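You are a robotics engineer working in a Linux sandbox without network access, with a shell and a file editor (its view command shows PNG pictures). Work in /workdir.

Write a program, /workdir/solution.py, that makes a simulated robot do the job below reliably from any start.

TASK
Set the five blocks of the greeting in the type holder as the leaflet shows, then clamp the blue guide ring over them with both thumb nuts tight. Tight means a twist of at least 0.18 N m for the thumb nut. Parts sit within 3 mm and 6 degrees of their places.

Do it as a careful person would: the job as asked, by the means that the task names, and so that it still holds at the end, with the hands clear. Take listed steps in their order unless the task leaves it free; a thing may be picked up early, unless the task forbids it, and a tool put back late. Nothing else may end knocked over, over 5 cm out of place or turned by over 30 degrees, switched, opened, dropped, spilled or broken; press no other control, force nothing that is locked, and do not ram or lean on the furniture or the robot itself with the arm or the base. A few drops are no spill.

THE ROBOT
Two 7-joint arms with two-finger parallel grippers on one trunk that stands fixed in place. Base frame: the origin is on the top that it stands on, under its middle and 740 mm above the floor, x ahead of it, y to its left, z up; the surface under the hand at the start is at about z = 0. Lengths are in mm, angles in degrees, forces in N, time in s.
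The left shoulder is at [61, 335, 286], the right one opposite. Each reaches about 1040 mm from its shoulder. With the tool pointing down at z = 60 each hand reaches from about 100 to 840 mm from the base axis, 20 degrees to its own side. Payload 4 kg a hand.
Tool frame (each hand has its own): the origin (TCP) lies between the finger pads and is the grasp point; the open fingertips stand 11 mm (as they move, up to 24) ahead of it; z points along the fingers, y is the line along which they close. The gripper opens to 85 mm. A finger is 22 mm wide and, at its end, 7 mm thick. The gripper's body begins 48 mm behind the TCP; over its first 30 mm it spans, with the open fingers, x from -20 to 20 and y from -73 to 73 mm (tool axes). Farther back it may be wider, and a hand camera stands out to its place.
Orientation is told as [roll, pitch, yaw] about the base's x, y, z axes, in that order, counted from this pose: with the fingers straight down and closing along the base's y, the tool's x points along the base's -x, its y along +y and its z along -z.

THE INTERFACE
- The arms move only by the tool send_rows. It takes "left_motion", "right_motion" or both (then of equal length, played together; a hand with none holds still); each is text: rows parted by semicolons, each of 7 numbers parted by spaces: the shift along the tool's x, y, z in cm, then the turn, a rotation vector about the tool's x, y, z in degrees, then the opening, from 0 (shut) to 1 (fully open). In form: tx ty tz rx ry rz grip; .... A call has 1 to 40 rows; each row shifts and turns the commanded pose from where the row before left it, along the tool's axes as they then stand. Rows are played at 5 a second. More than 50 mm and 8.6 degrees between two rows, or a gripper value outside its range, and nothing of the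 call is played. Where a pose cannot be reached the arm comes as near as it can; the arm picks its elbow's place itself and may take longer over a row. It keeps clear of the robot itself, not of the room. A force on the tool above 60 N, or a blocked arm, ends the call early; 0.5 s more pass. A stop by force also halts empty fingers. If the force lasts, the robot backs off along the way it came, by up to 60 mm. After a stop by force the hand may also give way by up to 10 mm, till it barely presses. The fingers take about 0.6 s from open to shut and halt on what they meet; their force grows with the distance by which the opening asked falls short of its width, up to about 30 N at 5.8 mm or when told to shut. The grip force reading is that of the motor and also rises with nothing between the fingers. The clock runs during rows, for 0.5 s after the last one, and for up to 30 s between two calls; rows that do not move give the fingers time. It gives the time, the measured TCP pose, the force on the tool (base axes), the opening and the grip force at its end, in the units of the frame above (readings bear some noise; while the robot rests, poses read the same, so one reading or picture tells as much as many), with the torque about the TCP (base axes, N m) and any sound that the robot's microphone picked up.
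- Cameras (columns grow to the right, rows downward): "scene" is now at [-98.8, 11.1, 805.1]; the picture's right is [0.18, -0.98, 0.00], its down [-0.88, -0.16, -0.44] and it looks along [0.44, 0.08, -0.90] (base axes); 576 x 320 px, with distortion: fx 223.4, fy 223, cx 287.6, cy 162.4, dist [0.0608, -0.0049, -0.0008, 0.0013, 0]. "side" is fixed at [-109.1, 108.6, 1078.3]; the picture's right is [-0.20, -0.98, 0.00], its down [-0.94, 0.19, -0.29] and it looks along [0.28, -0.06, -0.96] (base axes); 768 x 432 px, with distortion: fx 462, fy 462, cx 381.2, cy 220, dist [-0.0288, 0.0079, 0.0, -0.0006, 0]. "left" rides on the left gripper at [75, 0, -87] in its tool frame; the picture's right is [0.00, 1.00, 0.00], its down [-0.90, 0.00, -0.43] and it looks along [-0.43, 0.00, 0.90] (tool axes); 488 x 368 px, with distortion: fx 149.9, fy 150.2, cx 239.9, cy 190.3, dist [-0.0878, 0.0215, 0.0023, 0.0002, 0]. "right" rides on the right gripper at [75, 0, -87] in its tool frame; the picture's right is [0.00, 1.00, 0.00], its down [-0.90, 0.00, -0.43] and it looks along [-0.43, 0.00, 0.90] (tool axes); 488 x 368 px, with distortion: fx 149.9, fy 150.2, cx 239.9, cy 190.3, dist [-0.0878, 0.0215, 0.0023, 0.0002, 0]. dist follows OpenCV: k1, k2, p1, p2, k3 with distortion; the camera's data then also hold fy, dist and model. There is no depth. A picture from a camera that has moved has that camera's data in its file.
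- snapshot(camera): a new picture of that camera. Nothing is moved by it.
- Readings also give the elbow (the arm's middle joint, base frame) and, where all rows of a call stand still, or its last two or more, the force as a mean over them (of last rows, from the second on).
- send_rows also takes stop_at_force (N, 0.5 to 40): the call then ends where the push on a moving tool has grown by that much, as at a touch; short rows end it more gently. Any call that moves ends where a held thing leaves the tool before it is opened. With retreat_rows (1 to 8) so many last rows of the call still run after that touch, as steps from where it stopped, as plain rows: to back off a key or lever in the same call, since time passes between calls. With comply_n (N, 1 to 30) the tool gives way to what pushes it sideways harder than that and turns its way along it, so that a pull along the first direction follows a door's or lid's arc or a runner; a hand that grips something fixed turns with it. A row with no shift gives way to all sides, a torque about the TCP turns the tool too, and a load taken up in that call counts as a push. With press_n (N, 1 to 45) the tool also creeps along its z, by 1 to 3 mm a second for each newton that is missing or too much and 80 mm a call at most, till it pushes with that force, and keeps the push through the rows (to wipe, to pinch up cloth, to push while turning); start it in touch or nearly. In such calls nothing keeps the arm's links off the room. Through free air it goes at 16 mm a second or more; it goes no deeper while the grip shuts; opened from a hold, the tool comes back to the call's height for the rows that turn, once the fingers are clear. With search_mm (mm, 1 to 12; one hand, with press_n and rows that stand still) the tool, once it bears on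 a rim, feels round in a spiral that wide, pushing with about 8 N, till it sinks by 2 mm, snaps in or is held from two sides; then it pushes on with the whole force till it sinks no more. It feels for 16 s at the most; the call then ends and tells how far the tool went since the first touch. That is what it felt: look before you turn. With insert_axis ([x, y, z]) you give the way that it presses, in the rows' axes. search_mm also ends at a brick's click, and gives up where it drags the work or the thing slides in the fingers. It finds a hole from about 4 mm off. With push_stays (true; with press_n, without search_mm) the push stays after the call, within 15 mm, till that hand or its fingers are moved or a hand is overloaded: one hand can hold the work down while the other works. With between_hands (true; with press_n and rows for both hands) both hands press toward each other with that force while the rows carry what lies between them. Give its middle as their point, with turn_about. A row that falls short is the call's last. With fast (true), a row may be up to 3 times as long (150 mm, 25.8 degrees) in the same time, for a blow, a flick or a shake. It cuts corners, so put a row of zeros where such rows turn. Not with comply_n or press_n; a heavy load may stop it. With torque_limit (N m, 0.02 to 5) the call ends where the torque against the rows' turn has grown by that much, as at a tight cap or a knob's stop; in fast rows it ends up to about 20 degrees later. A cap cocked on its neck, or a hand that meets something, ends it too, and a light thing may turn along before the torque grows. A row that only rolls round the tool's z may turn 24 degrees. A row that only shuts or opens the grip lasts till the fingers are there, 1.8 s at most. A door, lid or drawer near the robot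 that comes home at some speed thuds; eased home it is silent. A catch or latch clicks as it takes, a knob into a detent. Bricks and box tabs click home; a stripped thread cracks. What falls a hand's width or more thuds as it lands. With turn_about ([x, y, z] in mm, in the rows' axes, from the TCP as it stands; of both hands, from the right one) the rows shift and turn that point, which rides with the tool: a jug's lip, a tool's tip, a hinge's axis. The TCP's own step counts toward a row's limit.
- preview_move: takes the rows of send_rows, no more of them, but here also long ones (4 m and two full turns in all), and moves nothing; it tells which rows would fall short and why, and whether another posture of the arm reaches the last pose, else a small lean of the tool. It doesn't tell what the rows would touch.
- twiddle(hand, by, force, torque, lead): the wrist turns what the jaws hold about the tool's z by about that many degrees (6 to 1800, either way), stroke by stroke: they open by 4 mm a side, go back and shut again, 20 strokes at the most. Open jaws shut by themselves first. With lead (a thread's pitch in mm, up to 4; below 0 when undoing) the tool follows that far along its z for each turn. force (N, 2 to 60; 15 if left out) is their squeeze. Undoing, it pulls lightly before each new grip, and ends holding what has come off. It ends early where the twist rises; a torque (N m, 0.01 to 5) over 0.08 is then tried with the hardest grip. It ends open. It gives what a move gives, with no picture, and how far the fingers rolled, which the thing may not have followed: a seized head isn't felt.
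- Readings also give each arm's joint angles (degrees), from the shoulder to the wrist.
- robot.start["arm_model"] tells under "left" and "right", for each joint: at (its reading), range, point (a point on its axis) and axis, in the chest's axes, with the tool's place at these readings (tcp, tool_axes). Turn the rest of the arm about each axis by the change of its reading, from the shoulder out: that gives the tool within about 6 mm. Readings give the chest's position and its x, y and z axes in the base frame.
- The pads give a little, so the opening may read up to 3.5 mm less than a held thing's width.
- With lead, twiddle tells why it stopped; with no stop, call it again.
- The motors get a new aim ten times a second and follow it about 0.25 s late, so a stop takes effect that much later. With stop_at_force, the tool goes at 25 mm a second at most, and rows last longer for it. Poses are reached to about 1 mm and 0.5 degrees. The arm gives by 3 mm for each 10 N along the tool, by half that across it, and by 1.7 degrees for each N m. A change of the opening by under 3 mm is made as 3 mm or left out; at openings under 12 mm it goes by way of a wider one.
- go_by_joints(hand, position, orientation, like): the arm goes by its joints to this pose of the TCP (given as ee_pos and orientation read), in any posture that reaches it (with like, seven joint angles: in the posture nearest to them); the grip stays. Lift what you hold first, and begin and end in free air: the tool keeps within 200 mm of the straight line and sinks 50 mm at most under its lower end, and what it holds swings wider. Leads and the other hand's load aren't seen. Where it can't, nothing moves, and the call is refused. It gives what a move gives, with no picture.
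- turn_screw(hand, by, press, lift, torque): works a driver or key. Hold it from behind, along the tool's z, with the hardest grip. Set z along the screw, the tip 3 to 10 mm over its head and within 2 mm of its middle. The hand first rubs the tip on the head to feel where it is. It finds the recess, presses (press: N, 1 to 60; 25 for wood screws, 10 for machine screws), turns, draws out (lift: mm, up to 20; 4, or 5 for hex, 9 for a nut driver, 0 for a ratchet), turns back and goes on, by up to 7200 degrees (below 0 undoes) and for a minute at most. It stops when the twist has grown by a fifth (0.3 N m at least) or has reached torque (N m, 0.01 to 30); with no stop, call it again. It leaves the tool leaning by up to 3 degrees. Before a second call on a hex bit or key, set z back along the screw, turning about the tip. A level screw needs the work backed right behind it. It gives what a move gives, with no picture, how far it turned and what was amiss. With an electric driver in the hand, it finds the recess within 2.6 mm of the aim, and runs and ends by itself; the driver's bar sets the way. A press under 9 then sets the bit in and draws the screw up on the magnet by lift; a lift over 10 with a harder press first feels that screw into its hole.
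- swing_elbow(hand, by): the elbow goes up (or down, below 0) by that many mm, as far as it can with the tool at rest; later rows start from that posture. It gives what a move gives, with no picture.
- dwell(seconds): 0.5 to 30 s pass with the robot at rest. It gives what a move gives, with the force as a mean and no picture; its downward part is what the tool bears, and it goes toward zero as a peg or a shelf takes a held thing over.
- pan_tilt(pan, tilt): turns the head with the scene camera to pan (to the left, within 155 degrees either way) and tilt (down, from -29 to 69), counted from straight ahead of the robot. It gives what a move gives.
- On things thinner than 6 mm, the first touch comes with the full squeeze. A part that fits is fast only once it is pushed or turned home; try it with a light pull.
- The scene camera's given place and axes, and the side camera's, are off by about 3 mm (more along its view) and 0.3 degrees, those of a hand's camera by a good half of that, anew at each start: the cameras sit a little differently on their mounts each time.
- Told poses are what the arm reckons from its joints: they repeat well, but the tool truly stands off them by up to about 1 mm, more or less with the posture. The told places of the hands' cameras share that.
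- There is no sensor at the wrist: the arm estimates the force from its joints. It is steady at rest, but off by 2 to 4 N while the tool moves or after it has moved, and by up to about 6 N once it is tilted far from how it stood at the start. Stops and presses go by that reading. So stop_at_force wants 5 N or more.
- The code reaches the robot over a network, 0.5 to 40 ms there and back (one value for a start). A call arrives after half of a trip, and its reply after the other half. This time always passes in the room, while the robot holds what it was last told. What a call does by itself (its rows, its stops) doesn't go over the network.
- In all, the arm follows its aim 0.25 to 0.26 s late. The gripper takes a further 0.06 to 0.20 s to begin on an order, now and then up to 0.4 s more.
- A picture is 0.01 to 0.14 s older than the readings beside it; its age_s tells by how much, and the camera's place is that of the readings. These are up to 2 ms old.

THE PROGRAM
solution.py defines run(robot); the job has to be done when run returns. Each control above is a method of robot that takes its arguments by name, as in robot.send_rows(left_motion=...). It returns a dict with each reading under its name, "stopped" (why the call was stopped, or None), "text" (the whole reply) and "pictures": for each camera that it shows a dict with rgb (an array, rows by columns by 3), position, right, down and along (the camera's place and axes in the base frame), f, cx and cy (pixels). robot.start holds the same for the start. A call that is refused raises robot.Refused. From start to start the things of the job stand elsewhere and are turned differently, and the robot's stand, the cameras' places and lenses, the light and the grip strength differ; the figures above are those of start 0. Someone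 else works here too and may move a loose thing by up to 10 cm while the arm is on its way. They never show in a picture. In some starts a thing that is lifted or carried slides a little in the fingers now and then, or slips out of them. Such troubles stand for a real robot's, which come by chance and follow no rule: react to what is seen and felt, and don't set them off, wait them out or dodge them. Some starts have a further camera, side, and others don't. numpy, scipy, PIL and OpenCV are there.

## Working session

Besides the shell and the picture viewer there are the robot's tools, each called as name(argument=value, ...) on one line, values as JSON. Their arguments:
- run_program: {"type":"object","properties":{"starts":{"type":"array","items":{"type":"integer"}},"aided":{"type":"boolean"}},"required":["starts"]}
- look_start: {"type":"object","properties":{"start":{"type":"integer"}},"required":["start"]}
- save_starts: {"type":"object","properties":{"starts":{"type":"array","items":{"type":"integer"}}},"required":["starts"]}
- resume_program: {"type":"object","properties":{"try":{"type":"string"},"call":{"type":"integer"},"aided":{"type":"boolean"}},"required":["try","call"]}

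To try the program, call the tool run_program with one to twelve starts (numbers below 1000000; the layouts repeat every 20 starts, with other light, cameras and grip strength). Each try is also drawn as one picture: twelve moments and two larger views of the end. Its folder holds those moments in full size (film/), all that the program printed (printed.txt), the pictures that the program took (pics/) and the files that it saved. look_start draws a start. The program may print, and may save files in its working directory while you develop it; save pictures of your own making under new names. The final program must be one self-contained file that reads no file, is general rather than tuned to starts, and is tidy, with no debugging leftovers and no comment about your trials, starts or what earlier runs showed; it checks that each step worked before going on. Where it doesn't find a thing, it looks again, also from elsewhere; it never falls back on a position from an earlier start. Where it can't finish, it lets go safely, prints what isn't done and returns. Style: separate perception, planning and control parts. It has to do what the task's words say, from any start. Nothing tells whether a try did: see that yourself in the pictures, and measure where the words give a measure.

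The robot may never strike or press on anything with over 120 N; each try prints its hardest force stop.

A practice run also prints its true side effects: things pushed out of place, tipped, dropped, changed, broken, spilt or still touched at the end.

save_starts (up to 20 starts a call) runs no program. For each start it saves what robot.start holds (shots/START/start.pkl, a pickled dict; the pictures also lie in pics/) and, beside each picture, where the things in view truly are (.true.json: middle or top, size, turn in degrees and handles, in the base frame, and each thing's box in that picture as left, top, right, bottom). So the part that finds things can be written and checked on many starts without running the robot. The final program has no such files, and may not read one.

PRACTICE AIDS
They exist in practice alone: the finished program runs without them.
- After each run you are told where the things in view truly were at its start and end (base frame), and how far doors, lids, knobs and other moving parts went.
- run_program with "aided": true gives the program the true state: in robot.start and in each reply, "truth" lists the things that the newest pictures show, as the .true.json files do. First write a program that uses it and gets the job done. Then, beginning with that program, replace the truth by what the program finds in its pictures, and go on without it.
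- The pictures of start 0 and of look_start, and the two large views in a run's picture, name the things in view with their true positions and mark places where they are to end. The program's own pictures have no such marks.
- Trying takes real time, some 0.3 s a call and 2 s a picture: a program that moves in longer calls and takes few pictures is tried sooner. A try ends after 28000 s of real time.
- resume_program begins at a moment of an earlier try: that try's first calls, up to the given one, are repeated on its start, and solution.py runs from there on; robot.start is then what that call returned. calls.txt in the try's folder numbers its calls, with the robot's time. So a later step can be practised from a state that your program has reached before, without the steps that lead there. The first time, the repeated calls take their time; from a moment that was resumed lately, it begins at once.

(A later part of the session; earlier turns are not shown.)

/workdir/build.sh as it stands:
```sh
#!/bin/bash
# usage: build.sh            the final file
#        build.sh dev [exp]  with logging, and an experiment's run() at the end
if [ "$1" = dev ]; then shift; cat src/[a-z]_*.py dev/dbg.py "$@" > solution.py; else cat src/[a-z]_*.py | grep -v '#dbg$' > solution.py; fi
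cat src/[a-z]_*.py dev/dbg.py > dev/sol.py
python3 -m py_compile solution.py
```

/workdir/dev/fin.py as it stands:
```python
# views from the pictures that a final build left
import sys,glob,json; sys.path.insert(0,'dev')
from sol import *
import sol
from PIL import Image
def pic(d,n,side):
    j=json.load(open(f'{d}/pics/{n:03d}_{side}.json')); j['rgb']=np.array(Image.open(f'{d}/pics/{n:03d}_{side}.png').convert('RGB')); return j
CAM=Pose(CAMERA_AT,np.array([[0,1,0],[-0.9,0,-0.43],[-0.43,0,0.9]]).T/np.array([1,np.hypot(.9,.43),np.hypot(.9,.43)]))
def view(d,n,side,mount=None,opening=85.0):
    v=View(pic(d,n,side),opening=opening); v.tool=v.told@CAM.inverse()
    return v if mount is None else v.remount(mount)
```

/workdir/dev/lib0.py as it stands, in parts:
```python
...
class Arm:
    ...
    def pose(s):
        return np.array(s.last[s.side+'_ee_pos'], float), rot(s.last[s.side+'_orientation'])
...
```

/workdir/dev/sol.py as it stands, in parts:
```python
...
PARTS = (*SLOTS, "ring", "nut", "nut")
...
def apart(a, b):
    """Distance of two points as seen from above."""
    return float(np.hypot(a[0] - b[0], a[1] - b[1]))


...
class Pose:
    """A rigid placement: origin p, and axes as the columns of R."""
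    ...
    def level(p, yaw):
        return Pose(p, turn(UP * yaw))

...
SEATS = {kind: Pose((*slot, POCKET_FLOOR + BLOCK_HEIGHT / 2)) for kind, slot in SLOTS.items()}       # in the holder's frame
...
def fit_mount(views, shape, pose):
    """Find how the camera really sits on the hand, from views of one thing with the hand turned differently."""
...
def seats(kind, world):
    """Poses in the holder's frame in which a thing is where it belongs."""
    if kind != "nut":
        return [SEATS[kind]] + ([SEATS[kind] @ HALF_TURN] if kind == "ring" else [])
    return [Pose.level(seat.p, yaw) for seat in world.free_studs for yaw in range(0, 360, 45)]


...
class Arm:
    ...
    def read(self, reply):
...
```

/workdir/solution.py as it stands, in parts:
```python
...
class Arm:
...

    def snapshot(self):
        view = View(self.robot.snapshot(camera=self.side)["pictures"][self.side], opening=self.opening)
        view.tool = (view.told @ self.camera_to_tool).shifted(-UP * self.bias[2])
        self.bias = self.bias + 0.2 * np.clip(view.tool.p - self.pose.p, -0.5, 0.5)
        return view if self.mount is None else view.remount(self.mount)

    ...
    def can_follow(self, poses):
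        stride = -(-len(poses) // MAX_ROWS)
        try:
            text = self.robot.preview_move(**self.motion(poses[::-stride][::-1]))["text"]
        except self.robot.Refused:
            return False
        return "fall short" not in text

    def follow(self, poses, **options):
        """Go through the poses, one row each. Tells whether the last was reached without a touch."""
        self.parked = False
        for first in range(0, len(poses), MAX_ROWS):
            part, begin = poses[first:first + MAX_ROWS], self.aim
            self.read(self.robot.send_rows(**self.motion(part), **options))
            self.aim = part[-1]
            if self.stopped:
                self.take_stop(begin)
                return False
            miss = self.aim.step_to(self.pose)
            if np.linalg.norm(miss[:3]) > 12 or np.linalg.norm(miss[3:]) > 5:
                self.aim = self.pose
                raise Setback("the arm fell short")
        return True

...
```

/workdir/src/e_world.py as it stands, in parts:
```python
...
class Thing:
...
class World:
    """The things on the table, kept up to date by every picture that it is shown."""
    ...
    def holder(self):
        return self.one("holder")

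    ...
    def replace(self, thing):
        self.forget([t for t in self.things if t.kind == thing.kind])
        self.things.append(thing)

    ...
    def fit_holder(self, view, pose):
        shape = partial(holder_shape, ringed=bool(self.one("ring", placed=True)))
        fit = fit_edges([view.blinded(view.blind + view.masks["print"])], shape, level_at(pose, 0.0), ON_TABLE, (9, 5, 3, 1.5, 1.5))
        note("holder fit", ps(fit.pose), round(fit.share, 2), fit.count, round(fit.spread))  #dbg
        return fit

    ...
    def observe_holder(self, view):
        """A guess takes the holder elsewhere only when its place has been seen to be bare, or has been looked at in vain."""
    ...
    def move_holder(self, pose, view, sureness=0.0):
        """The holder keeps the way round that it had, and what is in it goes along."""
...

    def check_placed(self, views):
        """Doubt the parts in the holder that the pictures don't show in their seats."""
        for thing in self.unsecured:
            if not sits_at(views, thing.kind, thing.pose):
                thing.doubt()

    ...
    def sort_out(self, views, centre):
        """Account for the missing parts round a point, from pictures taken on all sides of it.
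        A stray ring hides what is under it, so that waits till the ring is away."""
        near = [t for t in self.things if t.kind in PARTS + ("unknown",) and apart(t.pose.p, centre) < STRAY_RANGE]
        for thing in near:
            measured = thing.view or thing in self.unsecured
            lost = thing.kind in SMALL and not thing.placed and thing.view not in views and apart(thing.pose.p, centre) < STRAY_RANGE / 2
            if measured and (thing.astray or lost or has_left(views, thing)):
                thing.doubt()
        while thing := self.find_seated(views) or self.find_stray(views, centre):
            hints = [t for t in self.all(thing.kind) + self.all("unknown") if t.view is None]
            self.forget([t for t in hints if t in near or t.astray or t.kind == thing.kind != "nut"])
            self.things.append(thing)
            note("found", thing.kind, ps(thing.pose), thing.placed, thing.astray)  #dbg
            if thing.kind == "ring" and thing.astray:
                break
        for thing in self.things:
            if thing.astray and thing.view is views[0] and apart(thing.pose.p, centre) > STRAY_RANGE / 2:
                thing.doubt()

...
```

```bash
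cd /workdir; python3 - <<'E'
def sub(path, a, b):
    s=open(path).read(); assert s.count(a)==1,(path,a,s.count(a)); open(path,'w').write(s.replace(a,b))
sub('src/e_world.py','''    def check_placed(self, views):
        """Doubt the parts in the holder that the pictures don't show in their seats."""
''','''    def remeasure_holder(self, views):
        """Of several pictures that show the holder, the steepest tells its place best."""
        view = min(views, key=lambda view: apart(view.camera.p, self.holder.pose.p))
        fit = self.fit_holder(view, self.holder.pose)
        if fit.is_sure:
            self.move_holder(fit.pose, view)

    def check_placed(self, views):
        """Doubt the parts in the holder that the pictures don't show in their seats."""
        self.remeasure_holder(views)
''')
sub('src/e_world.py','''        near = [t for t in self.things if t.kind in PARTS''','''        if self.holder and self.holder.view in views:
            self.remeasure_holder(views)
        near = [t for t in self.things if t.kind in PARTS''')
E
./build.sh; cat > dev/t45.py <<'E'
import sys; sys.path.insert(0,'dev')
from fin import *
d='runs/038_start56'
vs=[view(d,n,'left') for n in (14,18,23)]
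mount,fit=fit_mount(vs,holder_shape,Pose.level((243,444,0),173))
for fixed in (False,True):
    w=World(Pose()); pose=Pose.level((283,485,0),153.2)
    w.things=[Thing('holder',pose,vs[0])]+[Thing(k,pose@SEATS[k],placed=True) for k in SEATS]
    views=[view(d,n,'left',mount) for n in (279,282)]
    for v in views: w.observe_holder(v)
    if not fixed: w.remeasure_holder=lambda views:None
    w.check_placed(views); print('fixed',fixed,'to do',w.to_do)
E
python3 dev/t45.py
```

```text
   [0] holder fit [283.92 485.     0.3 ] yaw 153.23 tilt 0.01 0.97 77 42
   [0] holder fit [284.63 486.48  -0.8 ] yaw 153.27 tilt 0.02 0.87 62 37
   [0] sits a [(0.97, [0.2, 2.3]), (0.97, [0.3, 1.9])]
   [0] sits have [(0.96, [0.8, 2.3]), (0.97, [1.1, 1.8])]
   [0] sits heart [(0.99, [0.1, 1.8]), (0.99, [0.2, 1.2])]
   [0] sits day [(0.96, [0.8, 1.0]), (0.97, [1.2, 0.7])]
   [0] sits lovely [(0.94, [0.4, 2.2]), (0.95, [0.7, 1.8])]
   [0] ring fit [283.82 485.35  31.39] yaw 153.30 tilt 0.29 0.94 311 27 54 53.0
fixed False to do ['a', 'have', 'lovely', 'nut', 'nut']
   [0] holder fit [283.92 485.     0.3 ] yaw 153.23 tilt 0.01 0.97 77 42
   [0] holder fit [284.63 486.48  -0.8 ] yaw 153.27 tilt 0.02 0.87 62 37
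   [0] holder fit [283.92 485.     0.3 ] yaw 153.23 tilt 0.01 0.97 77 42
   [0] sits a [(0.97, [-0.1, 0.6]), (0.97, [0.0, 0.7])]
   [0] sits have [(0.96, [0.4, 0.7]), (0.97, [0.6, 0.7])]
   [0] sits heart [(0.99, [-0.2, 0.3]), (0.99, [-0.2, 0.3])]
   [0] sits day [(0.96, [0.3, -0.4]), (0.97, [0.6, -0.3])]
   [0] sits lovely [(0.95, [0.2, 0.6]), (0.96, [0.2, 0.7])]
   [0] ring fit [283.82 485.35  31.39] yaw 153.30 tilt 0.29 0.94 311 27 54 53.0
fixed True to do ['nut', 'nut']
```

run_program(starts=[42,43,44,45,46,47,48,49,52,53,58,76])

```text
start 42: the program ran to its end; ended at 904 s after 389 calls; force stops 0; side effects: none; picture: runs/039_start42/film.png
truly, at the start (base frame, mm): type holder middle [217.0, -74.0, 22.0], turned 80.0 degrees; have type block middle [410.0, 177.0, 12.0], turned -177.0 degrees; shortest type block middle [296.0, 67.0, 12.0], turned -148.0 degrees; day type block middle [424.0, -42.0, 12.0], turned 163.0 degrees; heart type block middle [284.0, 117.0, 12.0], turned 96.0 degrees; lovely type block middle [246.0, 119.0, 12.0], turned 73.0 degrees; guide ring middle [391.0, -212.0, 15.0], turned -86.0 degrees; thumb nut middle [350.0, 80.0, 8.0], turned -159.0 degrees; thumb nut middle [53.0, -108.0, 8.0], turned 130.0 degrees; leaflet middle [566.0, -13.0, 133.0], turned -93.0 degrees; ring rest middle [391.0, -212.0, 6.0], turned -86.0 degrees
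truly, at the end (base frame, mm): type holder middle [217.0, -73.0, 22.0], turned 80.0 degrees; have type block middle [205.0, -62.0, 18.0], turned 80.0 degrees; shortest type block middle [200.0, -89.0, 18.0], turned 80.0 degrees; day type block middle [233.0, -65.0, 18.0], turned 80.0 degrees; heart type block middle [229.0, -91.0, 18.0], turned 80.0 degrees; lovely type block middle [218.0, -73.0, 18.0], turned 80.0 degrees; guide ring middle [217.0, -74.0, 28.0], turned -100.0 degrees; thumb nut middle [207.0, -132.0, 38.0], turned -145.0 degrees; thumb nut middle [228.0, -14.0, 38.0], turned -177.0 degrees
Done: the greeting is set, and the ring is clamped with both nuts tight.

start 43: the program ran to its end; ended at 881 s after 391 calls; force stops 0; side effects: none; picture: runs/039_start43/film.png
truly, at the start (base frame, mm): type holder middle [269.0, 176.0, 22.0], turned 144.0 degrees; have type block middle [541.0, 252.0, 12.0], turned -59.0 degrees; shortest type block middle [438.0, 235.0, 12.0], turned -75.0 degrees; day type block middle [341.0, 343.0, 12.0], turned 177.0 degrees; heart type block middle [405.0, 311.0, 12.0], turned 60.0 degrees; lovely type block middle [313.0, 23.0, 12.0], turned -32.0 degrees; guide ring middle [144.0, -75.0, 15.0], turned -147.0 degrees; thumb nut middle [123.0, 69.0, 8.0], turned -94.0 degrees; thumb nut middle [63.0, 125.0, 8.0], turned -145.0 degrees; leaflet middle [454.0, -59.0, 133.0], turned -132.0 degrees; ring rest middle [144.0, -75.0, 6.0], turned -147.0 degrees
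truly, at the end (base frame, mm): type holder middle [269.0, 176.0, 22.0], turned 143.0 degrees; have type block middle [284.0, 183.0, 18.0], turned -37.0 degrees; shortest type block middle [263.0, 199.0, 18.0], turned -36.0 degrees; day type block middle [270.0, 158.0, 18.0], turned -37.0 degrees; heart type block middle [247.0, 174.0, 18.0], turned -37.0 degrees; lovely type block middle [269.0, 176.0, 18.0], turned -37.0 degrees; guide ring middle [269.0, 176.0, 28.0], turned -36.0 degrees; thumb nut middle [221.0, 212.0, 38.0], turned -65.0 degrees; thumb nut middle [317.0, 141.0, 38.0], turned -161.0 degrees; leaflet middle [454.0, -59.0, 133.0], turned -132.0 degrees
Done: the greeting is set, and the ring is clamped with both nuts tight.

start 44: the program ran to its end; ended at 675 s after 446 calls; force stops 0; side effects: none; picture: runs/039_start44/film.png
truly, at the start (base frame, mm): type holder middle [333.0, 446.0, 22.0], turned 140.0 degrees; have type block middle [654.0, 484.0, 12.0], turned -163.0 degrees; shortest type block middle [402.0, 284.0, 12.0], turned -138.0 degrees; day type block middle [505.0, 568.0, 12.0], turned 29.0 degrees; heart type block middle [629.0, 524.0, 12.0], turned 62.0 degrees; lovely type block middle [461.0, 354.0, 12.0], turned -4.0 degrees; guide ring middle [272.0, 202.0, 15.0], turned -165.0 degrees; thumb nut middle [255.0, 389.0, 8.0], turned -75.0 degrees; thumb nut middle [237.0, 62.0, 8.0], turned 5.0 degrees; leaflet middle [556.0, 153.0, 133.0], turned -132.0 degrees; ring rest middle [272.0, 202.0, 6.0], turned -165.0 degrees
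truly, at the end (base frame, mm): type holder middle [333.0, 446.0, 22.0], turned 140.0 degrees; have type block middle [316.0, 441.0, 18.0], turned 140.0 degrees; shortest type block middle [338.0, 423.0, 18.0], turned 140.0 degrees; day type block middle [335.0, 466.0, 19.0], turned 140.0 degrees; heart type block middle [354.0, 447.0, 18.0], turned 140.0 degrees; lovely type block middle [461.0, 354.0, 12.0], turned -4.0 degrees; guide ring middle [272.0, 202.0, 15.0], turned -165.0 degrees; thumb nut middle [255.0, 389.0, 8.0], turned -75.0 degrees; thumb nut middle [237.0, 62.0, 8.0], turned 5.0 degrees
Trying again: the have has slid in the fingers
Trying again: stopped in row 9 (left hand): the held thing left the tool; the commanded pose is now the measured one
Trying again: no hand can take the day as it lies
Trying again: no hand can take the day as it lies
Trying again: no hand can take the day as it lies
Trying again: no hand can take the day as it lies
Trying again: no hand can take the day as it lies
Trying again: no hand can take the day as it lies
Trying again: no hand can take the day as it lies
Trying again: no hand can take the day as it lies
Trying again: no hand can take the day as it lies
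Trying again: no hand can take the day as it lies
Trying again: no hand can take the day as it lies
Trying again: no hand can take the day as it lies
Trying again: no hand can take the day as it lies
Trying again: no hand can take the day as it lies
Trying again: no hand can take the day as it lies
Trying again: no hand can take the day as it lies
Trying again: no hand can take the day as it lies
Trying again: no hand can take the day as it lies
Trying again: no hand can take the day as it lies
Trying again: no hand can take the day as it lies
Trying again: no hand can take the day as it lies
Trying again: no hand can take the day as it lies
Not done: day, lovely, ring, nut, nut (too many setbacks).

start 45: the program ran to its end; ended at 860 s after 359 calls; force stops 0; side effects: none; picture: runs/039_start45/film.png
truly, at the start (base frame, mm): type holder middle [443.0, 293.0, 22.0], turned 44.0 degrees; have type block middle [593.0, 215.0, 12.0], turned -72.0 degrees; shortest type block middle [502.0, 183.0, 12.0], turned 175.0 degrees; day type block middle [421.0, 64.0, 12.0], turned 110.0 degrees; heart type block middle [410.0, 403.0, 12.0], turned -74.0 degrees; lovely type block middle [446.0, 454.0, 12.0], turned 55.0 degrees; guide ring middle [308.0, -29.0, 15.0], turned -131.0 degrees; thumb nut middle [212.0, 198.0, 8.0], turned 158.0 degrees; thumb nut middle [304.0, 81.0, 8.0], turned -38.0 degrees; ring rest middle [308.0, -29.0, 6.0], turned -131.0 degrees; leaflet middle [609.0, 13.0, 133.0], turned -135.0 degrees
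truly, at the end (base frame, mm): type holder middle [444.0, 293.0, 22.0], turned 44.0 degrees; have type block middle [440.0, 309.0, 18.0], turned 44.0 degrees; shortest type block middle [420.0, 291.0, 18.0], turned 44.0 degrees; day type block middle [462.0, 291.0, 18.0], turned 44.0 degrees; heart type block middle [442.0, 272.0, 18.0], turned 44.0 degrees; lovely type block middle [444.0, 293.0, 18.0], turned 44.0 degrees; guide ring middle [444.0, 293.0, 28.0], turned 44.0 degrees; thumb nut middle [487.0, 334.0, 38.0], turned -134.0 degrees; thumb nut middle [400.0, 251.0, 38.0], turned 26.0 degrees
Done: the greeting is set, and the ring is clamped with both nuts tight.

start 46: the program ran to its end; ended at 942 s after 369 calls; force stops 0; side effects: none; picture: runs/039_start46/film.png
truly, at the start (base frame, mm): type holder middle [288.0, -31.0, 22.0], turned -125.0 degrees; have type block middle [438.0, 110.0, 12.0], turned -147.0 degrees; shortest type block middle [101.0, -3.0, 12.0], turned 7.0 degrees; day type block middle [387.0, 107.0, 12.0], turned 21.0 degrees; heart type block middle [338.0, 267.0, 12.0], turned -128.0 degrees; lovely type block middle [233.0, 225.0, 12.0], turned -27.0 degrees; guide ring middle [325.0, -252.0, 15.0], turned -90.0 degrees; thumb nut middle [413.0, -81.0, 8.0], turned 65.0 degrees; thumb nut middle [180.0, -213.0, 8.0], turned -122.0 degrees; leaflet middle [624.0, -99.0, 133.0], turned -89.0 degrees; ring rest middle [325.0, -252.0, 6.0], turned -90.0 degrees
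truly, at the end (base frame, mm): type holder middle [288.0, -31.0, 22.0], turned -125.0 degrees; have type block middle [281.0, -15.0, 18.0], turned 55.0 degrees; shortest type block middle [265.0, -37.0, 18.0], turned 55.0 degrees; day type block middle [306.0, -30.0, 18.0], turned 55.0 degrees; heart type block middle [290.0, -52.0, 18.0], turned 55.0 degrees; lovely type block middle [288.0, -30.0, 18.0], turned 54.0 degrees; guide ring middle [287.0, -31.0, 28.0], turned -126.0 degrees; thumb nut middle [323.0, 18.0, 38.0], turned 96.0 degrees; thumb nut middle [253.0, -80.0, 38.0], turned -91.0 degrees
Done: the greeting is set, and the ring is clamped with both nuts tight.

start 47: the program ran to its end; ended at 1056 s after 455 calls; force stops 0; side effects: none; picture: runs/039_start47/film.png
truly, at the start (base frame, mm): type holder middle [382.0, 293.0, 22.0], turned -135.0 degrees; have type block middle [516.0, 428.0, 12.0], turned -86.0 degrees; shortest type block middle [515.0, 283.0, 12.0], turned 93.0 degrees; day type block middle [605.0, 550.0, 12.0], turned 122.0 degrees; heart type block middle [620.0, 433.0, 12.0], turned 73.0 degrees; lovely type block middle [511.0, 552.0, 12.0], turned 59.0 degrees; guide ring middle [176.0, 158.0, 15.0], turned -120.0 degrees; thumb nut middle [453.0, 379.0, 8.0], turned -139.0 degrees; thumb nut middle [409.0, 459.0, 8.0], turned -63.0 degrees; leaflet middle [605.0, 163.0, 133.0], turned -131.0 degrees; ring rest middle [176.0, 158.0, 6.0], turned -120.0 degrees
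truly, at the end (base frame, mm): type holder middle [381.0, 294.0, 22.0], turned -135.0 degrees; have type block middle [378.0, 310.0, 18.0], turned 45.0 degrees; shortest type block middle [358.0, 291.0, 18.0], turned 45.0 degrees; day type block middle [399.0, 291.0, 18.0], turned 45.0 degrees; heart type block middle [380.0, 272.0, 18.0], turned 45.0 degrees; lovely type block middle [381.0, 294.0, 18.0], turned 45.0 degrees; guide ring middle [381.0, 293.0, 28.0], turned 45.0 degrees; thumb nut middle [339.0, 251.0, 38.0], turned -159.0 degrees; thumb nut middle [424.0, 336.0, 38.0], turned -39.0 degrees
Trying again: stopped in row 7 (left hand): the held thing left the tool; the commanded pose is now the measured one
Trying again: stopped in row 5 (left hand): the held thing left the tool; the commanded pose is now the measured one
Trying again: stopped in row 12 (left hand): the held thing left the tool; the commanded pose is now the measured one
Done: the greeting is set, and the ring is clamped with both nuts tight.

start 48: the program ran to its end; ended at 1122 s after 527 calls; force stops 0; side effects: none; picture: runs/039_start48/film.png
truly, at the start (base frame, mm): type holder middle [347.0, 284.0, 22.0], turned -42.0 degrees; have type block middle [447.0, 126.0, 12.0], turned 4.0 degrees; shortest type block middle [249.0, 420.0, 12.0], turned -64.0 degrees; day type block middle [393.0, 48.0, 12.0], turned -24.0 degrees; heart type block middle [505.0, 336.0, 12.0], turned 58.0 degrees; lovely type block middle [381.0, 149.0, 12.0], turned -131.0 degrees; guide ring middle [235.0, -26.0, 15.0], turned -141.0 degrees; thumb nut middle [46.0, 110.0, 8.0], turned -145.0 degrees; thumb nut middle [283.0, 115.0, 8.0], turned 59.0 degrees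; leaflet middle [547.0, -45.0, 133.0], turned -135.0 degrees; ring rest middle [235.0, -26.0, 6.0], turned -141.0 degrees
truly, at the end (base frame, mm): type holder middle [347.0, 284.0, 22.0], turned -42.0 degrees; have type block middle [330.0, 279.0, 18.0], turned 138.0 degrees; shortest type block middle [351.0, 261.0, 18.0], turned 138.0 degrees; day type block middle [348.0, 302.0, 18.0], turned 138.0 degrees; heart type block middle [369.0, 284.0, 18.0], turned 138.0 degrees; lovely type block middle [347.0, 283.0, 18.0], turned 137.0 degrees; guide ring middle [348.0, 283.0, 28.0], turned -42.0 degrees; thumb nut middle [303.0, 324.0, 38.0], turned -124.0 degrees; thumb nut middle [392.0, 243.0, 38.0], turned 74.0 degrees; leaflet middle [547.0, -45.0, 133.0], turned -135.0 degrees
Trying again: stopped in row 29 (right hand): the held thing left the tool; the commanded pose is now the measured one
Trying again: stopped in row 12 (right hand): the held thing left the tool; the commanded pose is now the measured one
Done: the greeting is set, and the ring is clamped with both nuts tight.

start 49: the program ran to its end; ended at 1005 s after 439 calls; force stops 0; side effects: none; picture: runs/039_start49/film.png
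truly, at the start (base frame, mm): type holder middle [269.0, 231.0, 22.0], turned 2.0 degrees; have type block middle [277.0, 140.0, 12.0], turned -156.0 degrees; shortest type block middle [208.0, 598.0, 12.0], turned 165.0 degrees; day type block middle [217.0, 340.0, 12.0], turned 170.0 degrees; heart type block middle [241.0, 406.0, 12.0], turned -146.0 degrees; lovely type block middle [341.0, 349.0, 12.0], turned -51.0 degrees; guide ring middle [385.0, 80.0, 15.0], turned -67.0 degrees; thumb nut middle [477.0, 229.0, 8.0], turned 147.0 degrees; thumb nut middle [130.0, 135.0, 8.0], turned 27.0 degrees; ring rest middle [385.0, 80.0, 6.0], turned -67.0 degrees; leaflet middle [619.0, 255.0, 133.0], turned -90.0 degrees
truly, at the end (base frame, mm): type holder middle [269.0, 231.0, 22.0], turned 1.0 degrees; have type block middle [278.0, 245.0, 18.0], turned 1.0 degrees; shortest type block middle [251.0, 246.0, 18.0], turned 1.0 degrees; day type block middle [281.0, 217.0, 18.0], turned 1.0 degrees; heart type block middle [254.0, 217.0, 18.0], turned 1.0 degrees; lovely type block middle [269.0, 231.0, 18.0], turned 1.0 degrees; guide ring middle [269.0, 231.0, 28.0], turned -178.0 degrees; thumb nut middle [209.0, 230.0, 38.0], turned 146.0 degrees; thumb nut middle [329.0, 233.0, 38.0], turned 53.0 degrees
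Trying again: the day has slid in the fingers
Done: the greeting is set, and the ring is clamped with both nuts tight.

start 52: the program ran to its end; ended at 950 s after 420 calls; force stops 0; side effects: none; picture: runs/039_start52/film.png
truly, at the start (base frame, mm): type holder middle [390.0, 240.0, 22.0], turned -140.0 degrees; have type block middle [342.0, 349.0, 12.0], turned 0.0 degrees; shortest type block middle [572.0, 253.0, 12.0], turned -113.0 degrees; day type block middle [552.0, 343.0, 12.0], turned 61.0 degrees; heart type block middle [442.0, 172.0, 12.0], turned 142.0 degrees; lovely type block middle [236.0, 228.0, 12.0], turned 51.0 degrees; guide ring middle [238.0, 22.0, 15.0], turned -124.0 degrees; thumb nut middle [269.0, 184.0, 8.0], turned 5.0 degrees; thumb nut middle [94.0, 197.0, 8.0], turned 23.0 degrees; leaflet middle [534.0, 29.0, 133.0], turned -133.0 degrees; ring rest middle [238.0, 22.0, 6.0], turned -124.0 degrees
truly, at the end (base frame, mm): type holder middle [390.0, 240.0, 22.0], turned -140.0 degrees; have type block middle [388.0, 257.0, 18.0], turned 41.0 degrees; shortest type block middle [367.0, 239.0, 18.0], turned 40.0 degrees; day type block middle [408.0, 236.0, 18.0], turned 40.0 degrees; heart type block middle [387.0, 219.0, 18.0], turned 40.0 degrees; lovely type block middle [390.0, 240.0, 18.0], turned 40.0 degrees; guide ring middle [390.0, 240.0, 28.0], turned 41.0 degrees; thumb nut middle [436.0, 279.0, 38.0], turned 68.0 degrees; thumb nut middle [344.0, 201.0, 38.0], turned 86.0 degrees; leaflet middle [534.0, 29.0, 133.0], turned -133.0 degrees
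Done: the greeting is set, and the ring is clamped with both nuts tight.

start 53: the program ran to its end; ended at 1077 s after 492 calls; force stops 0; side effects: none; picture: runs/039_start53/film.png
truly, at the start (base frame, mm): type holder middle [267.0, 23.0, 22.0], turned 158.0 degrees; have type block middle [318.0, 319.0, 12.0], turned 68.0 degrees; shortest type block middle [305.0, 206.0, 12.0], turned -74.0 degrees; day type block middle [423.0, 206.0, 12.0], turned 12.0 degrees; heart type block middle [491.0, 146.0, 12.0], turned 120.0 degrees; lovely type block middle [407.0, 50.0, 12.0], turned -8.0 degrees; guide ring middle [109.0, -103.0, 15.0], turned -163.0 degrees; thumb nut middle [330.0, 117.0, 8.0], turned 72.0 degrees; thumb nut middle [160.0, 151.0, 8.0], turned -56.0 degrees; leaflet middle [459.0, -127.0, 133.0], turned -136.0 degrees; ring rest middle [109.0, -103.0, 6.0], turned -163.0 degrees
truly, at the end (base frame, mm): type holder middle [267.0, 24.0, 22.0], turned 158.0 degrees; have type block middle [253.0, 15.0, 18.0], turned 158.0 degrees; shortest type block middle [278.0, 4.0, 18.0], turned 157.0 degrees; day type block middle [262.0, 42.0, 18.0], turned 158.0 degrees; heart type block middle [287.0, 32.0, 18.0], turned 158.0 degrees; lovely type block middle [267.0, 24.0, 18.0], turned 157.0 degrees; guide ring middle [267.0, 25.0, 28.0], turned -22.0 degrees; thumb nut middle [211.0, 47.0, 38.0], turned 71.0 degrees; thumb nut middle [322.0, 1.0, 38.0], turned -13.0 degrees; leaflet middle [459.0, -127.0, 133.0], turned -136.0 degrees
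Trying again: stopped in row 9 (left hand): the held thing left the tool; the commanded pose is now the measured one
Done: the greeting is set, and the ring is clamped with both nuts tight.

start 58: the program ran to its end; ended at 850 s after 343 calls; force stops 0; side effects: none; picture: runs/039_start58/film.png
truly, at the start (base frame, mm): type holder middle [220.0, -173.0, 22.0], turned 180.0 degrees; have type block middle [354.0, 173.0, 12.0], turned 43.0 degrees; shortest type block middle [404.0, 277.0, 12.0], turned 133.0 degrees; day type block middle [122.0, -35.0, 12.0], turned -80.0 degrees; heart type block middle [383.0, 86.0, 12.0], turned -155.0 degrees; lovely type block middle [233.0, 31.0, 12.0], turned -133.0 degrees; guide ring middle [396.0, -306.0, 15.0], turned -92.0 degrees; thumb nut middle [310.0, -70.0, 8.0], turned 96.0 degrees; thumb nut middle [309.0, -259.0, 8.0], turned 78.0 degrees; ring rest middle [396.0, -306.0, 6.0], turned -92.0 degrees; leaflet middle [603.0, -31.0, 133.0], turned -94.0 degrees
truly, at the end (base frame, mm): type holder middle [220.0, -173.0, 22.0], turned 180.0 degrees; have type block middle [212.0, -187.0, 18.0], turned 179.0 degrees; shortest type block middle [239.0, -187.0, 18.0], turned 180.0 degrees; day type block middle [208.0, -159.0, 18.0], turned 180.0 degrees; heart type block middle [236.0, -158.0, 18.0], turned 180.0 degrees; lovely type block middle [220.0, -173.0, 18.0], turned 179.0 degrees; guide ring middle [220.0, -173.0, 28.0], turned -1.0 degrees; thumb nut middle [280.0, -173.0, 38.0], turned 116.0 degrees; thumb nut middle [160.0, -173.0, 38.0], turned 99.0 degrees
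Done: the greeting is set, and the ring is clamped with both nuts tight.

start 76: the program ran to its end; ended at 913 s after 367 calls; force stops 0; side effects: none; picture: runs/039_start76/film.png
truly, at the start (base frame, mm): type holder middle [243.0, 444.0, 22.0], turned 173.0 degrees; have type block middle [418.0, 203.0, 12.0], turned 178.0 degrees; shortest type block middle [534.0, 337.0, 12.0], turned 24.0 degrees; day type block middle [486.0, 308.0, 12.0], turned -116.0 degrees; heart type block middle [374.0, 380.0, 12.0], turned 85.0 degrees; lovely type block middle [445.0, 336.0, 12.0], turned 31.0 degrees; guide ring middle [208.0, 165.0, 15.0], turned -108.0 degrees; thumb nut middle [459.0, 238.0, 8.0], turned -129.0 degrees; thumb nut middle [338.0, 340.0, 8.0], turned 135.0 degrees; leaflet middle [486.0, 51.0, 133.0], turned -133.0 degrees; ring rest middle [208.0, 165.0, 6.0], turned -108.0 degrees
truly, at the end (base frame, mm): type holder middle [268.0, 456.0, 22.0], turned 151.0 degrees; have type block middle [254.0, 449.0, 18.0], turned 151.0 degrees; shortest type block middle [278.0, 436.0, 18.0], turned 151.0 degrees; day type block middle [265.0, 474.0, 18.0], turned 151.0 degrees; heart type block middle [289.0, 461.0, 18.0], turned 151.0 degrees; lovely type block middle [269.0, 457.0, 18.0], turned 151.0 degrees; guide ring middle [269.0, 456.0, 28.0], turned -28.0 degrees; thumb nut middle [216.0, 485.0, 38.0], turned -47.0 degrees; thumb nut middle [321.0, 427.0, 38.0], turned 173.0 degrees; leaflet middle [486.0, 51.0, 133.0], turned -133.0 degrees
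Done: the greeting is set, and the ring is clamped with both nuts tight.
```

```bash
cd /workdir; cmp solution.py runs/039_start44/solution.py && echo same; cp solution.py backup/solution_039.py; cp -r src backup/src_039; ls runs/039_start44/pics | grep png | tr '\n' ' '; echo; awk 'NR>=95 && NR<=215' runs/039_start44/calls.txt | tr '\n' ';' | sed 's/preview_move/p/g; s/send_rows/r/g; s/snapshot/SNAP/g'
```

```text
same
000_left.png 000_right.png 000_scene.png 000_side.png 006_scene.png 007_side.png 011_left.png 014_left.png 018_left.png 023_left.png 026_left.png 030_left.png 033_left.png 037_left.png 040_left.png 046_left.png 050_left.png 056_left.png 060_left.png 071_left.png 075_left.png 080_left.png 084_left.png 090_left.png 095_left.png 100_left.png 109_left.png 113_left.png 116_left.png 121_left.png 126_left.png 131_left.png 135_left.png 150_left.png 153_left.png 158_left.png 163_left.png 168_left.png 171_left.png 181_left.png 184_left.png 189_left.png 194_left.png 199_left.png 202_left.png 213_left.png 216_left.png 219_left.png 223_left.png 226_left.png 229_left.png 233_left.png 236_left.png 240_left.png 243_left.png 246_left.png 249_left.png 253_left.png 256_left.png 259_left.png 262_left.png 266_left.png 269_left.png 272_left.png 275_left.png 279_left.png 282_left.png 285_left.png 288_left.png 292_left.png 295_left.png 298_left.png 301_left.png 305_left.png 308_left.png 311_left.png 314_left.png 318_left.png 321_left.png 324_left.png 327_left.png 330_left.png 334_left.png 337_left.png 340_left.png 343_left.png 346_left.png 350_left.png 353_left.png 356_left.png 359_left.png 362_left.png 366_left.png 369_left.png 372_left.png 375_left.png 378_left.png 382_left.png 385_left.png 388_left.png 391_left.png 394_left.png 397_left.png 401_left.png 404_left.png 407_left.png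 410_left.png 413_left.png 416_left.png 420_left.png 423_left.png 426_left.png 429_left.png 432_left.png 435_left.png 438_left.png 442_left.png 445_left.png 448_left.png 451_left.png 454_left.png 457_left.png 460_left.png 464_left.png 467_left.png 470_left.png 473_left.png 476_left.png 479_left.png 483_left.png 486_left.png 489_left.png 492_left.png 
95 125.3 s p;96 129.6 s r;97 129.6 s SNAP;98 131.5 s r;99 131.6 s p;100 135.9 s r;101 135.9 s SNAP;102 137.1 s r;103 139.6 s r;104 141.3 s r;105 141.3 s SNAP;106 143.2 s r;107 143.3 s p;108 147.4 s r;109 147.4 s SNAP;110 148.9 s r;111 150.2 s r;112 151.3 s r;113 151.3 s SNAP;114 152.7 s r;115 153.8 s r;116 154.9 s r;117 157.6 s r;118 159.1 s r;119 160.5 s r;120 162.2 s r;121 163.3 s r;122 165.0 s r;123 166.6 s r;124 166.7 s p;125 168.4 s r;126 168.4 s SNAP;127 168.7 s p;128 171.2 s r;129 171.2 s SNAP;130 173.2 s r;131 173.2 s p;132 178.3 s r;133 178.3 s SNAP;134 179.4 s r;135 181.7 s r;136 182.8 s r;137 184.2 s r;138 184.2 s SNAP;139 186.1 s r;140 186.1 s p;141 190.4 s r;142 190.5 s SNAP;143 192.2 s r;144 193.5 s r;145 193.5 s SNAP;146 196.0 s r;147 196.9 s r;148 199.2 s r;149 200.3 s r;150 201.8 s r;151 203.4 s r;152 203.4 s p;153 205.0 s r;154 205.0 s SNAP;155 205.3 s p;156 207.0 s r;157 207.1 s SNAP;158 208.6 s r;159 208.6 s p;160 212.7 s r;161 212.7 s SNAP;162 213.9 s r;163 216.2 s r;164 217.4 s r;165 218.5 s r;166 218.5 s SNAP;167 220.4 s r;168 220.4 s p;169 226.0 s r;170 226.0 s SNAP;171 227.6 s r;172 228.9 s r;173 228.9 s SNAP;174 230.3 s r;175 231.4 s r;176 232.5 s r;177 234.5 s r;178 235.4 s r;179 237.0 s r;180 238.6 s r;181 238.6 s p;182 240.3 s r;183 240.3 s SNAP;184 240.6 s p;185 242.3 s r;186 242.4 s SNAP;187 242.7 s p;188 247.0 s r;189 247.0 s SNAP;190 247.3 s p;191 251.6 s r;192 251.6 s SNAP;193 260.0 s p;194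 261.9 s r;195 261.9 s SNAP;196 262.3 s p;197 264.2 s r;198 264.2 s SNAP;199 264.7 s p;200 269.0 s r;201 269.0 s SNAP;202 269.3 s p;203 273.6 s r;204 273.6 s SNAP;205 281.6 s p;206 283.6 s r;207 283.6 s SNAP;208 283.8 s p;209 285.7 s r;210 285.7 s SNAP;211 285.9 s p;212 290.2 s r;213 290.2 s SNAP;214 290.4 s p;215 294.8 s r;
```

View /workdir/runs/039_start44/film.png

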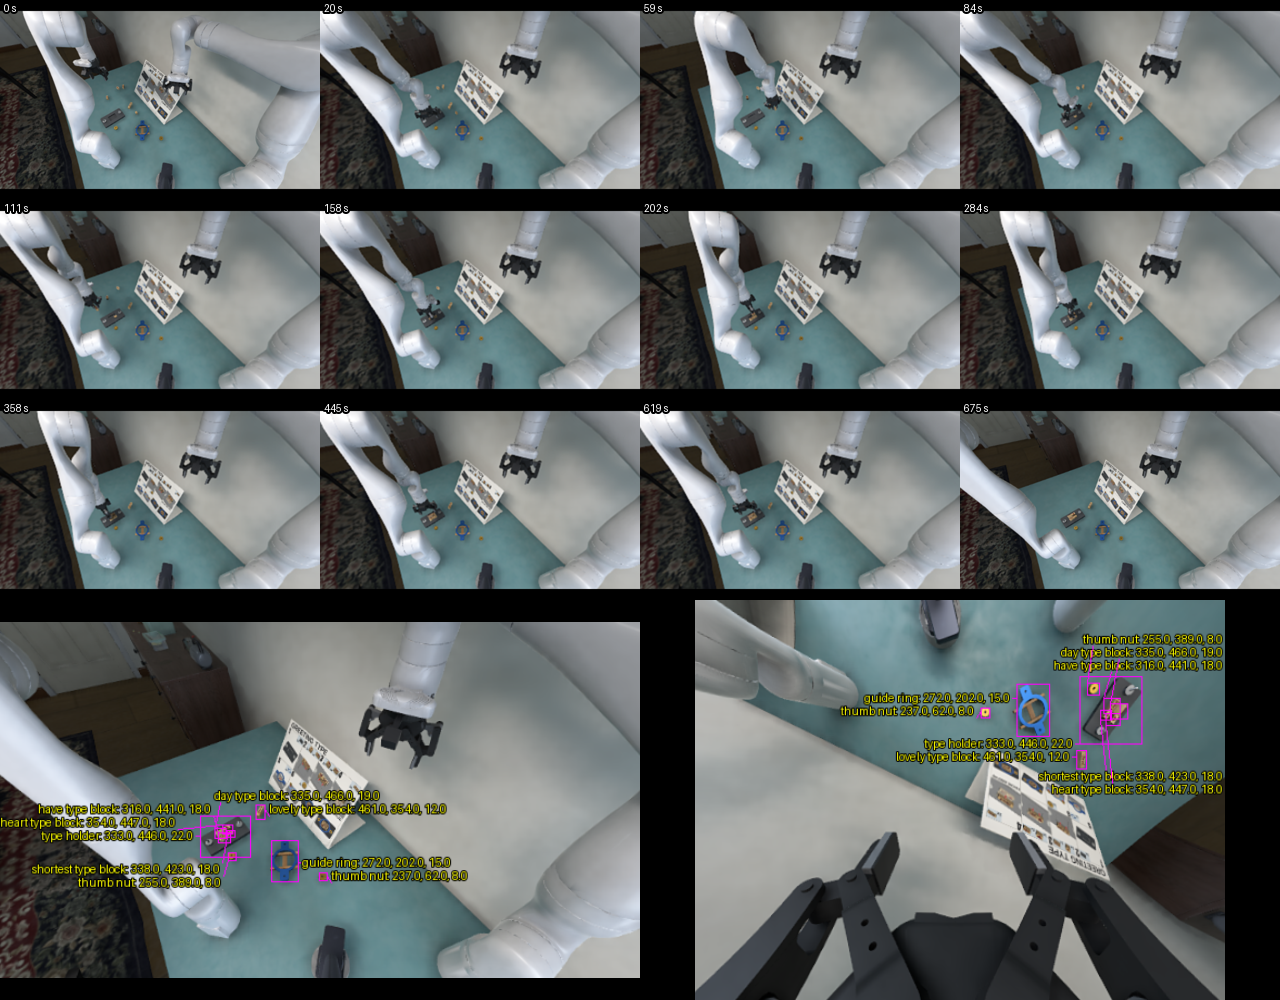

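```bash
cd /workdir; cmp solution.py backup/solution_039.py && echo same; wc -l solution.py src/*; ls runs/039_start44/pics | tail -30; cat runs/039_start44/printed.txt | tail -50
```

```text
same
  3187 solution.py
   222 src/a_base.py
   345 src/b_view.py
   300 src/c_block.py
   154 src/d_scene.py
   196 src/d_stray.py
   422 src/e_world.py
   239 src/f_plan.py
   333 src/g_grasp.py
   213 src/m_arm.py
   199 src/n_cell.py
   354 src/o_skills.py
   249 src/z_job.py
  6413 total
448_left.json
448_left.png
451_left.json
451_left.png
454_left.json
454_left.png
457_left.json
457_left.png
460_left.json
460_left.png
464_left.json
464_left.png
467_left.json
467_left.png
470_left.json
470_left.png
473_left.json
473_left.png
476_left.json
476_left.png
479_left.json
479_left.png
483_left.json
483_left.png
486_left.json
486_left.png
489_left.json
489_left.png
492_left.json
492_left.png
Trying again: the have has slid in the fingers
Trying again: stopped in row 9 (left hand): the held thing left the tool; the commanded pose is now the measured one
Trying again: no hand can take the day as it lies
Trying again: no hand can take the day as it lies
Trying again: no hand can take the day as it lies
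Trying again: no hand can take the day as it lies
Trying again: no hand can take the day as it lies
Trying again: no hand can take the day as it lies
Trying again: no hand can take the day as it lies
Trying again: no hand can take the day as it lies
Trying again: no hand can take the day as it lies
Trying again: no hand can take the day as it lies
Trying again: no hand can take the day as it lies
Trying again: no hand can take the day as it lies
Trying again: no hand can take the day as it lies
Trying again: no hand can take the day as it lies
Trying again: no hand can take the day as it lies
Trying again: no hand can take the day as it lies
Trying again: no hand can take the day as it lies
Trying again: no hand can take the day as it lies
Trying again: no hand can take the day as it lies
Trying again: no hand can take the day as it lies
Trying again: no hand can take the day as it lies
Trying again: no hand can take the day as it lies
Not done: day, lovely, ring, nut, nut (too many setbacks).
```

```bash
cd /workdir; ls runs/039_start44/pics | grep png | tr '\n' ' '; echo; sed -n 150,240p runs/039_start44/calls.txt | cut -c1-260
```

```text
000_left.png 000_right.png 000_scene.png 000_side.png 006_scene.png 007_side.png 011_left.png 014_left.png 018_left.png 023_left.png 026_left.png 030_left.png 033_left.png 037_left.png 040_left.png 046_left.png 050_left.png 056_left.png 060_left.png 071_left.png 075_left.png 080_left.png 084_left.png 090_left.png 095_left.png 100_left.png 109_left.png 113_left.png 116_left.png 121_left.png 126_left.png 131_left.png 135_left.png 150_left.png 153_left.png 158_left.png 163_left.png 168_left.png 171_left.png 181_left.png 184_left.png 189_left.png 194_left.png 199_left.png 202_left.png 213_left.png 216_left.png 219_left.png 223_left.png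 226_left.png 229_left.png 233_left.png 236_left.png 240_left.png 243_left.png 246_left.png 249_left.png 253_left.png 256_left.png 259_left.png 262_left.png 266_left.png 269_left.png 272_left.png 275_left.png 279_left.png 282_left.png 285_left.png 288_left.png 292_left.png 295_left.png 298_left.png 301_left.png 305_left.png 308_left.png 311_left.png 314_left.png 318_left.png 321_left.png 324_left.png 327_left.png 330_left.png 334_left.png 337_left.png 340_left.png 343_left.png 346_left.png 350_left.png 353_left.png 356_left.png 359_left.png 362_left.png 366_left.png 369_left.png 372_left.png 375_left.png 378_left.png 382_left.png 385_left.png 388_left.png 391_left.png 394_left.png 397_left.png 401_left.png 404_left.png 407_left.png 410_left.png 413_left.png 416_left.png 420_left.png 423_left.png 426_left.png 429_left.png 432_left.png 435_left.png 438_left.png 442_left.png 445_left.png 448_left.png 451_left.png 454_left.png 457_left.png 460_left.png 464_left.png 467_left.png 470_left.png 473_left.png 476_left.png 479_left.png 483_left.png 486_left.png 489_left.png 492_left.png 
150 201.8 s send_rows
151 203.4 s send_rows
152 203.4 s preview_move
153 205.0 s send_rows
154 205.0 s snapshot
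155 205.3 s preview_move
156 207.0 s send_rows
157 207.1 s snapshot
158 208.6 s send_rows
159 208.6 s preview_move
160 212.7 s send_rows
161 212.7 s snapshot
162 213.9 s send_rows
163 216.2 s send_rows
164 217.4 s send_rows
165 218.5 s send_rows
166 218.5 s snapshot
167 220.4 s send_rows
168 220.4 s preview_move
169 226.0 s send_rows
170 226.0 s snapshot
171 227.6 s send_rows
172 228.9 s send_rows
173 228.9 s snapshot
174 230.3 s send_rows
175 231.4 s send_rows
176 232.5 s send_rows
177 234.5 s send_rows
178 235.4 s send_rows
179 237.0 s send_rows
180 238.6 s send_rows
181 238.6 s preview_move
182 240.3 s send_rows
183 240.3 s snapshot
184 240.6 s preview_move
185 242.3 s send_rows
186 242.4 s snapshot
187 242.7 s preview_move
188 247.0 s send_rows
189 247.0 s snapshot
190 247.3 s preview_move
191 251.6 s send_rows
192 251.6 s snapshot
193 260.0 s preview_move
194 261.9 s send_rows
195 261.9 s snapshot
196 262.3 s preview_move
197 264.2 s send_rows
198 264.2 s snapshot
199 264.7 s preview_move
200 269.0 s send_rows
201 269.0 s snapshot
202 269.3 s preview_move
203 273.6 s send_rows
204 273.6 s snapshot
205 281.6 s preview_move
206 283.6 s send_rows
207 283.6 s snapshot
208 283.8 s preview_move
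209 285.7 s send_rows
210 285.7 s snapshot
211 285.9 s preview_move
212 290.2 s send_rows
213 290.2 s snapshot
214 290.4 s preview_move
215 294.8 s send_rows
216 294.8 s snapshot
217 301.6 s preview_move
218 303.5 s send_rows
219 303.5 s snapshot
220 303.7 s preview_move
221 305.6 s send_rows
222 305.6 s snapshot
223 306.0 s preview_move
224 310.3 s send_rows
225 310.3 s snapshot
226 310.5 s preview_move
227 314.8 s send_rows
228 314.8 s snapshot
229 320.5 s preview_move
230 322.4 s send_rows
231 322.4 s snapshot
232 322.6 s preview_move
233 324.5 s send_rows
234 324.6 s snapshot
235 324.8 s preview_move
236 329.1 s send_rows
237 329.1 s snapshot
238 329.3 s preview_move
239 333.6 s send_rows
240 333.6 s snapshot
```

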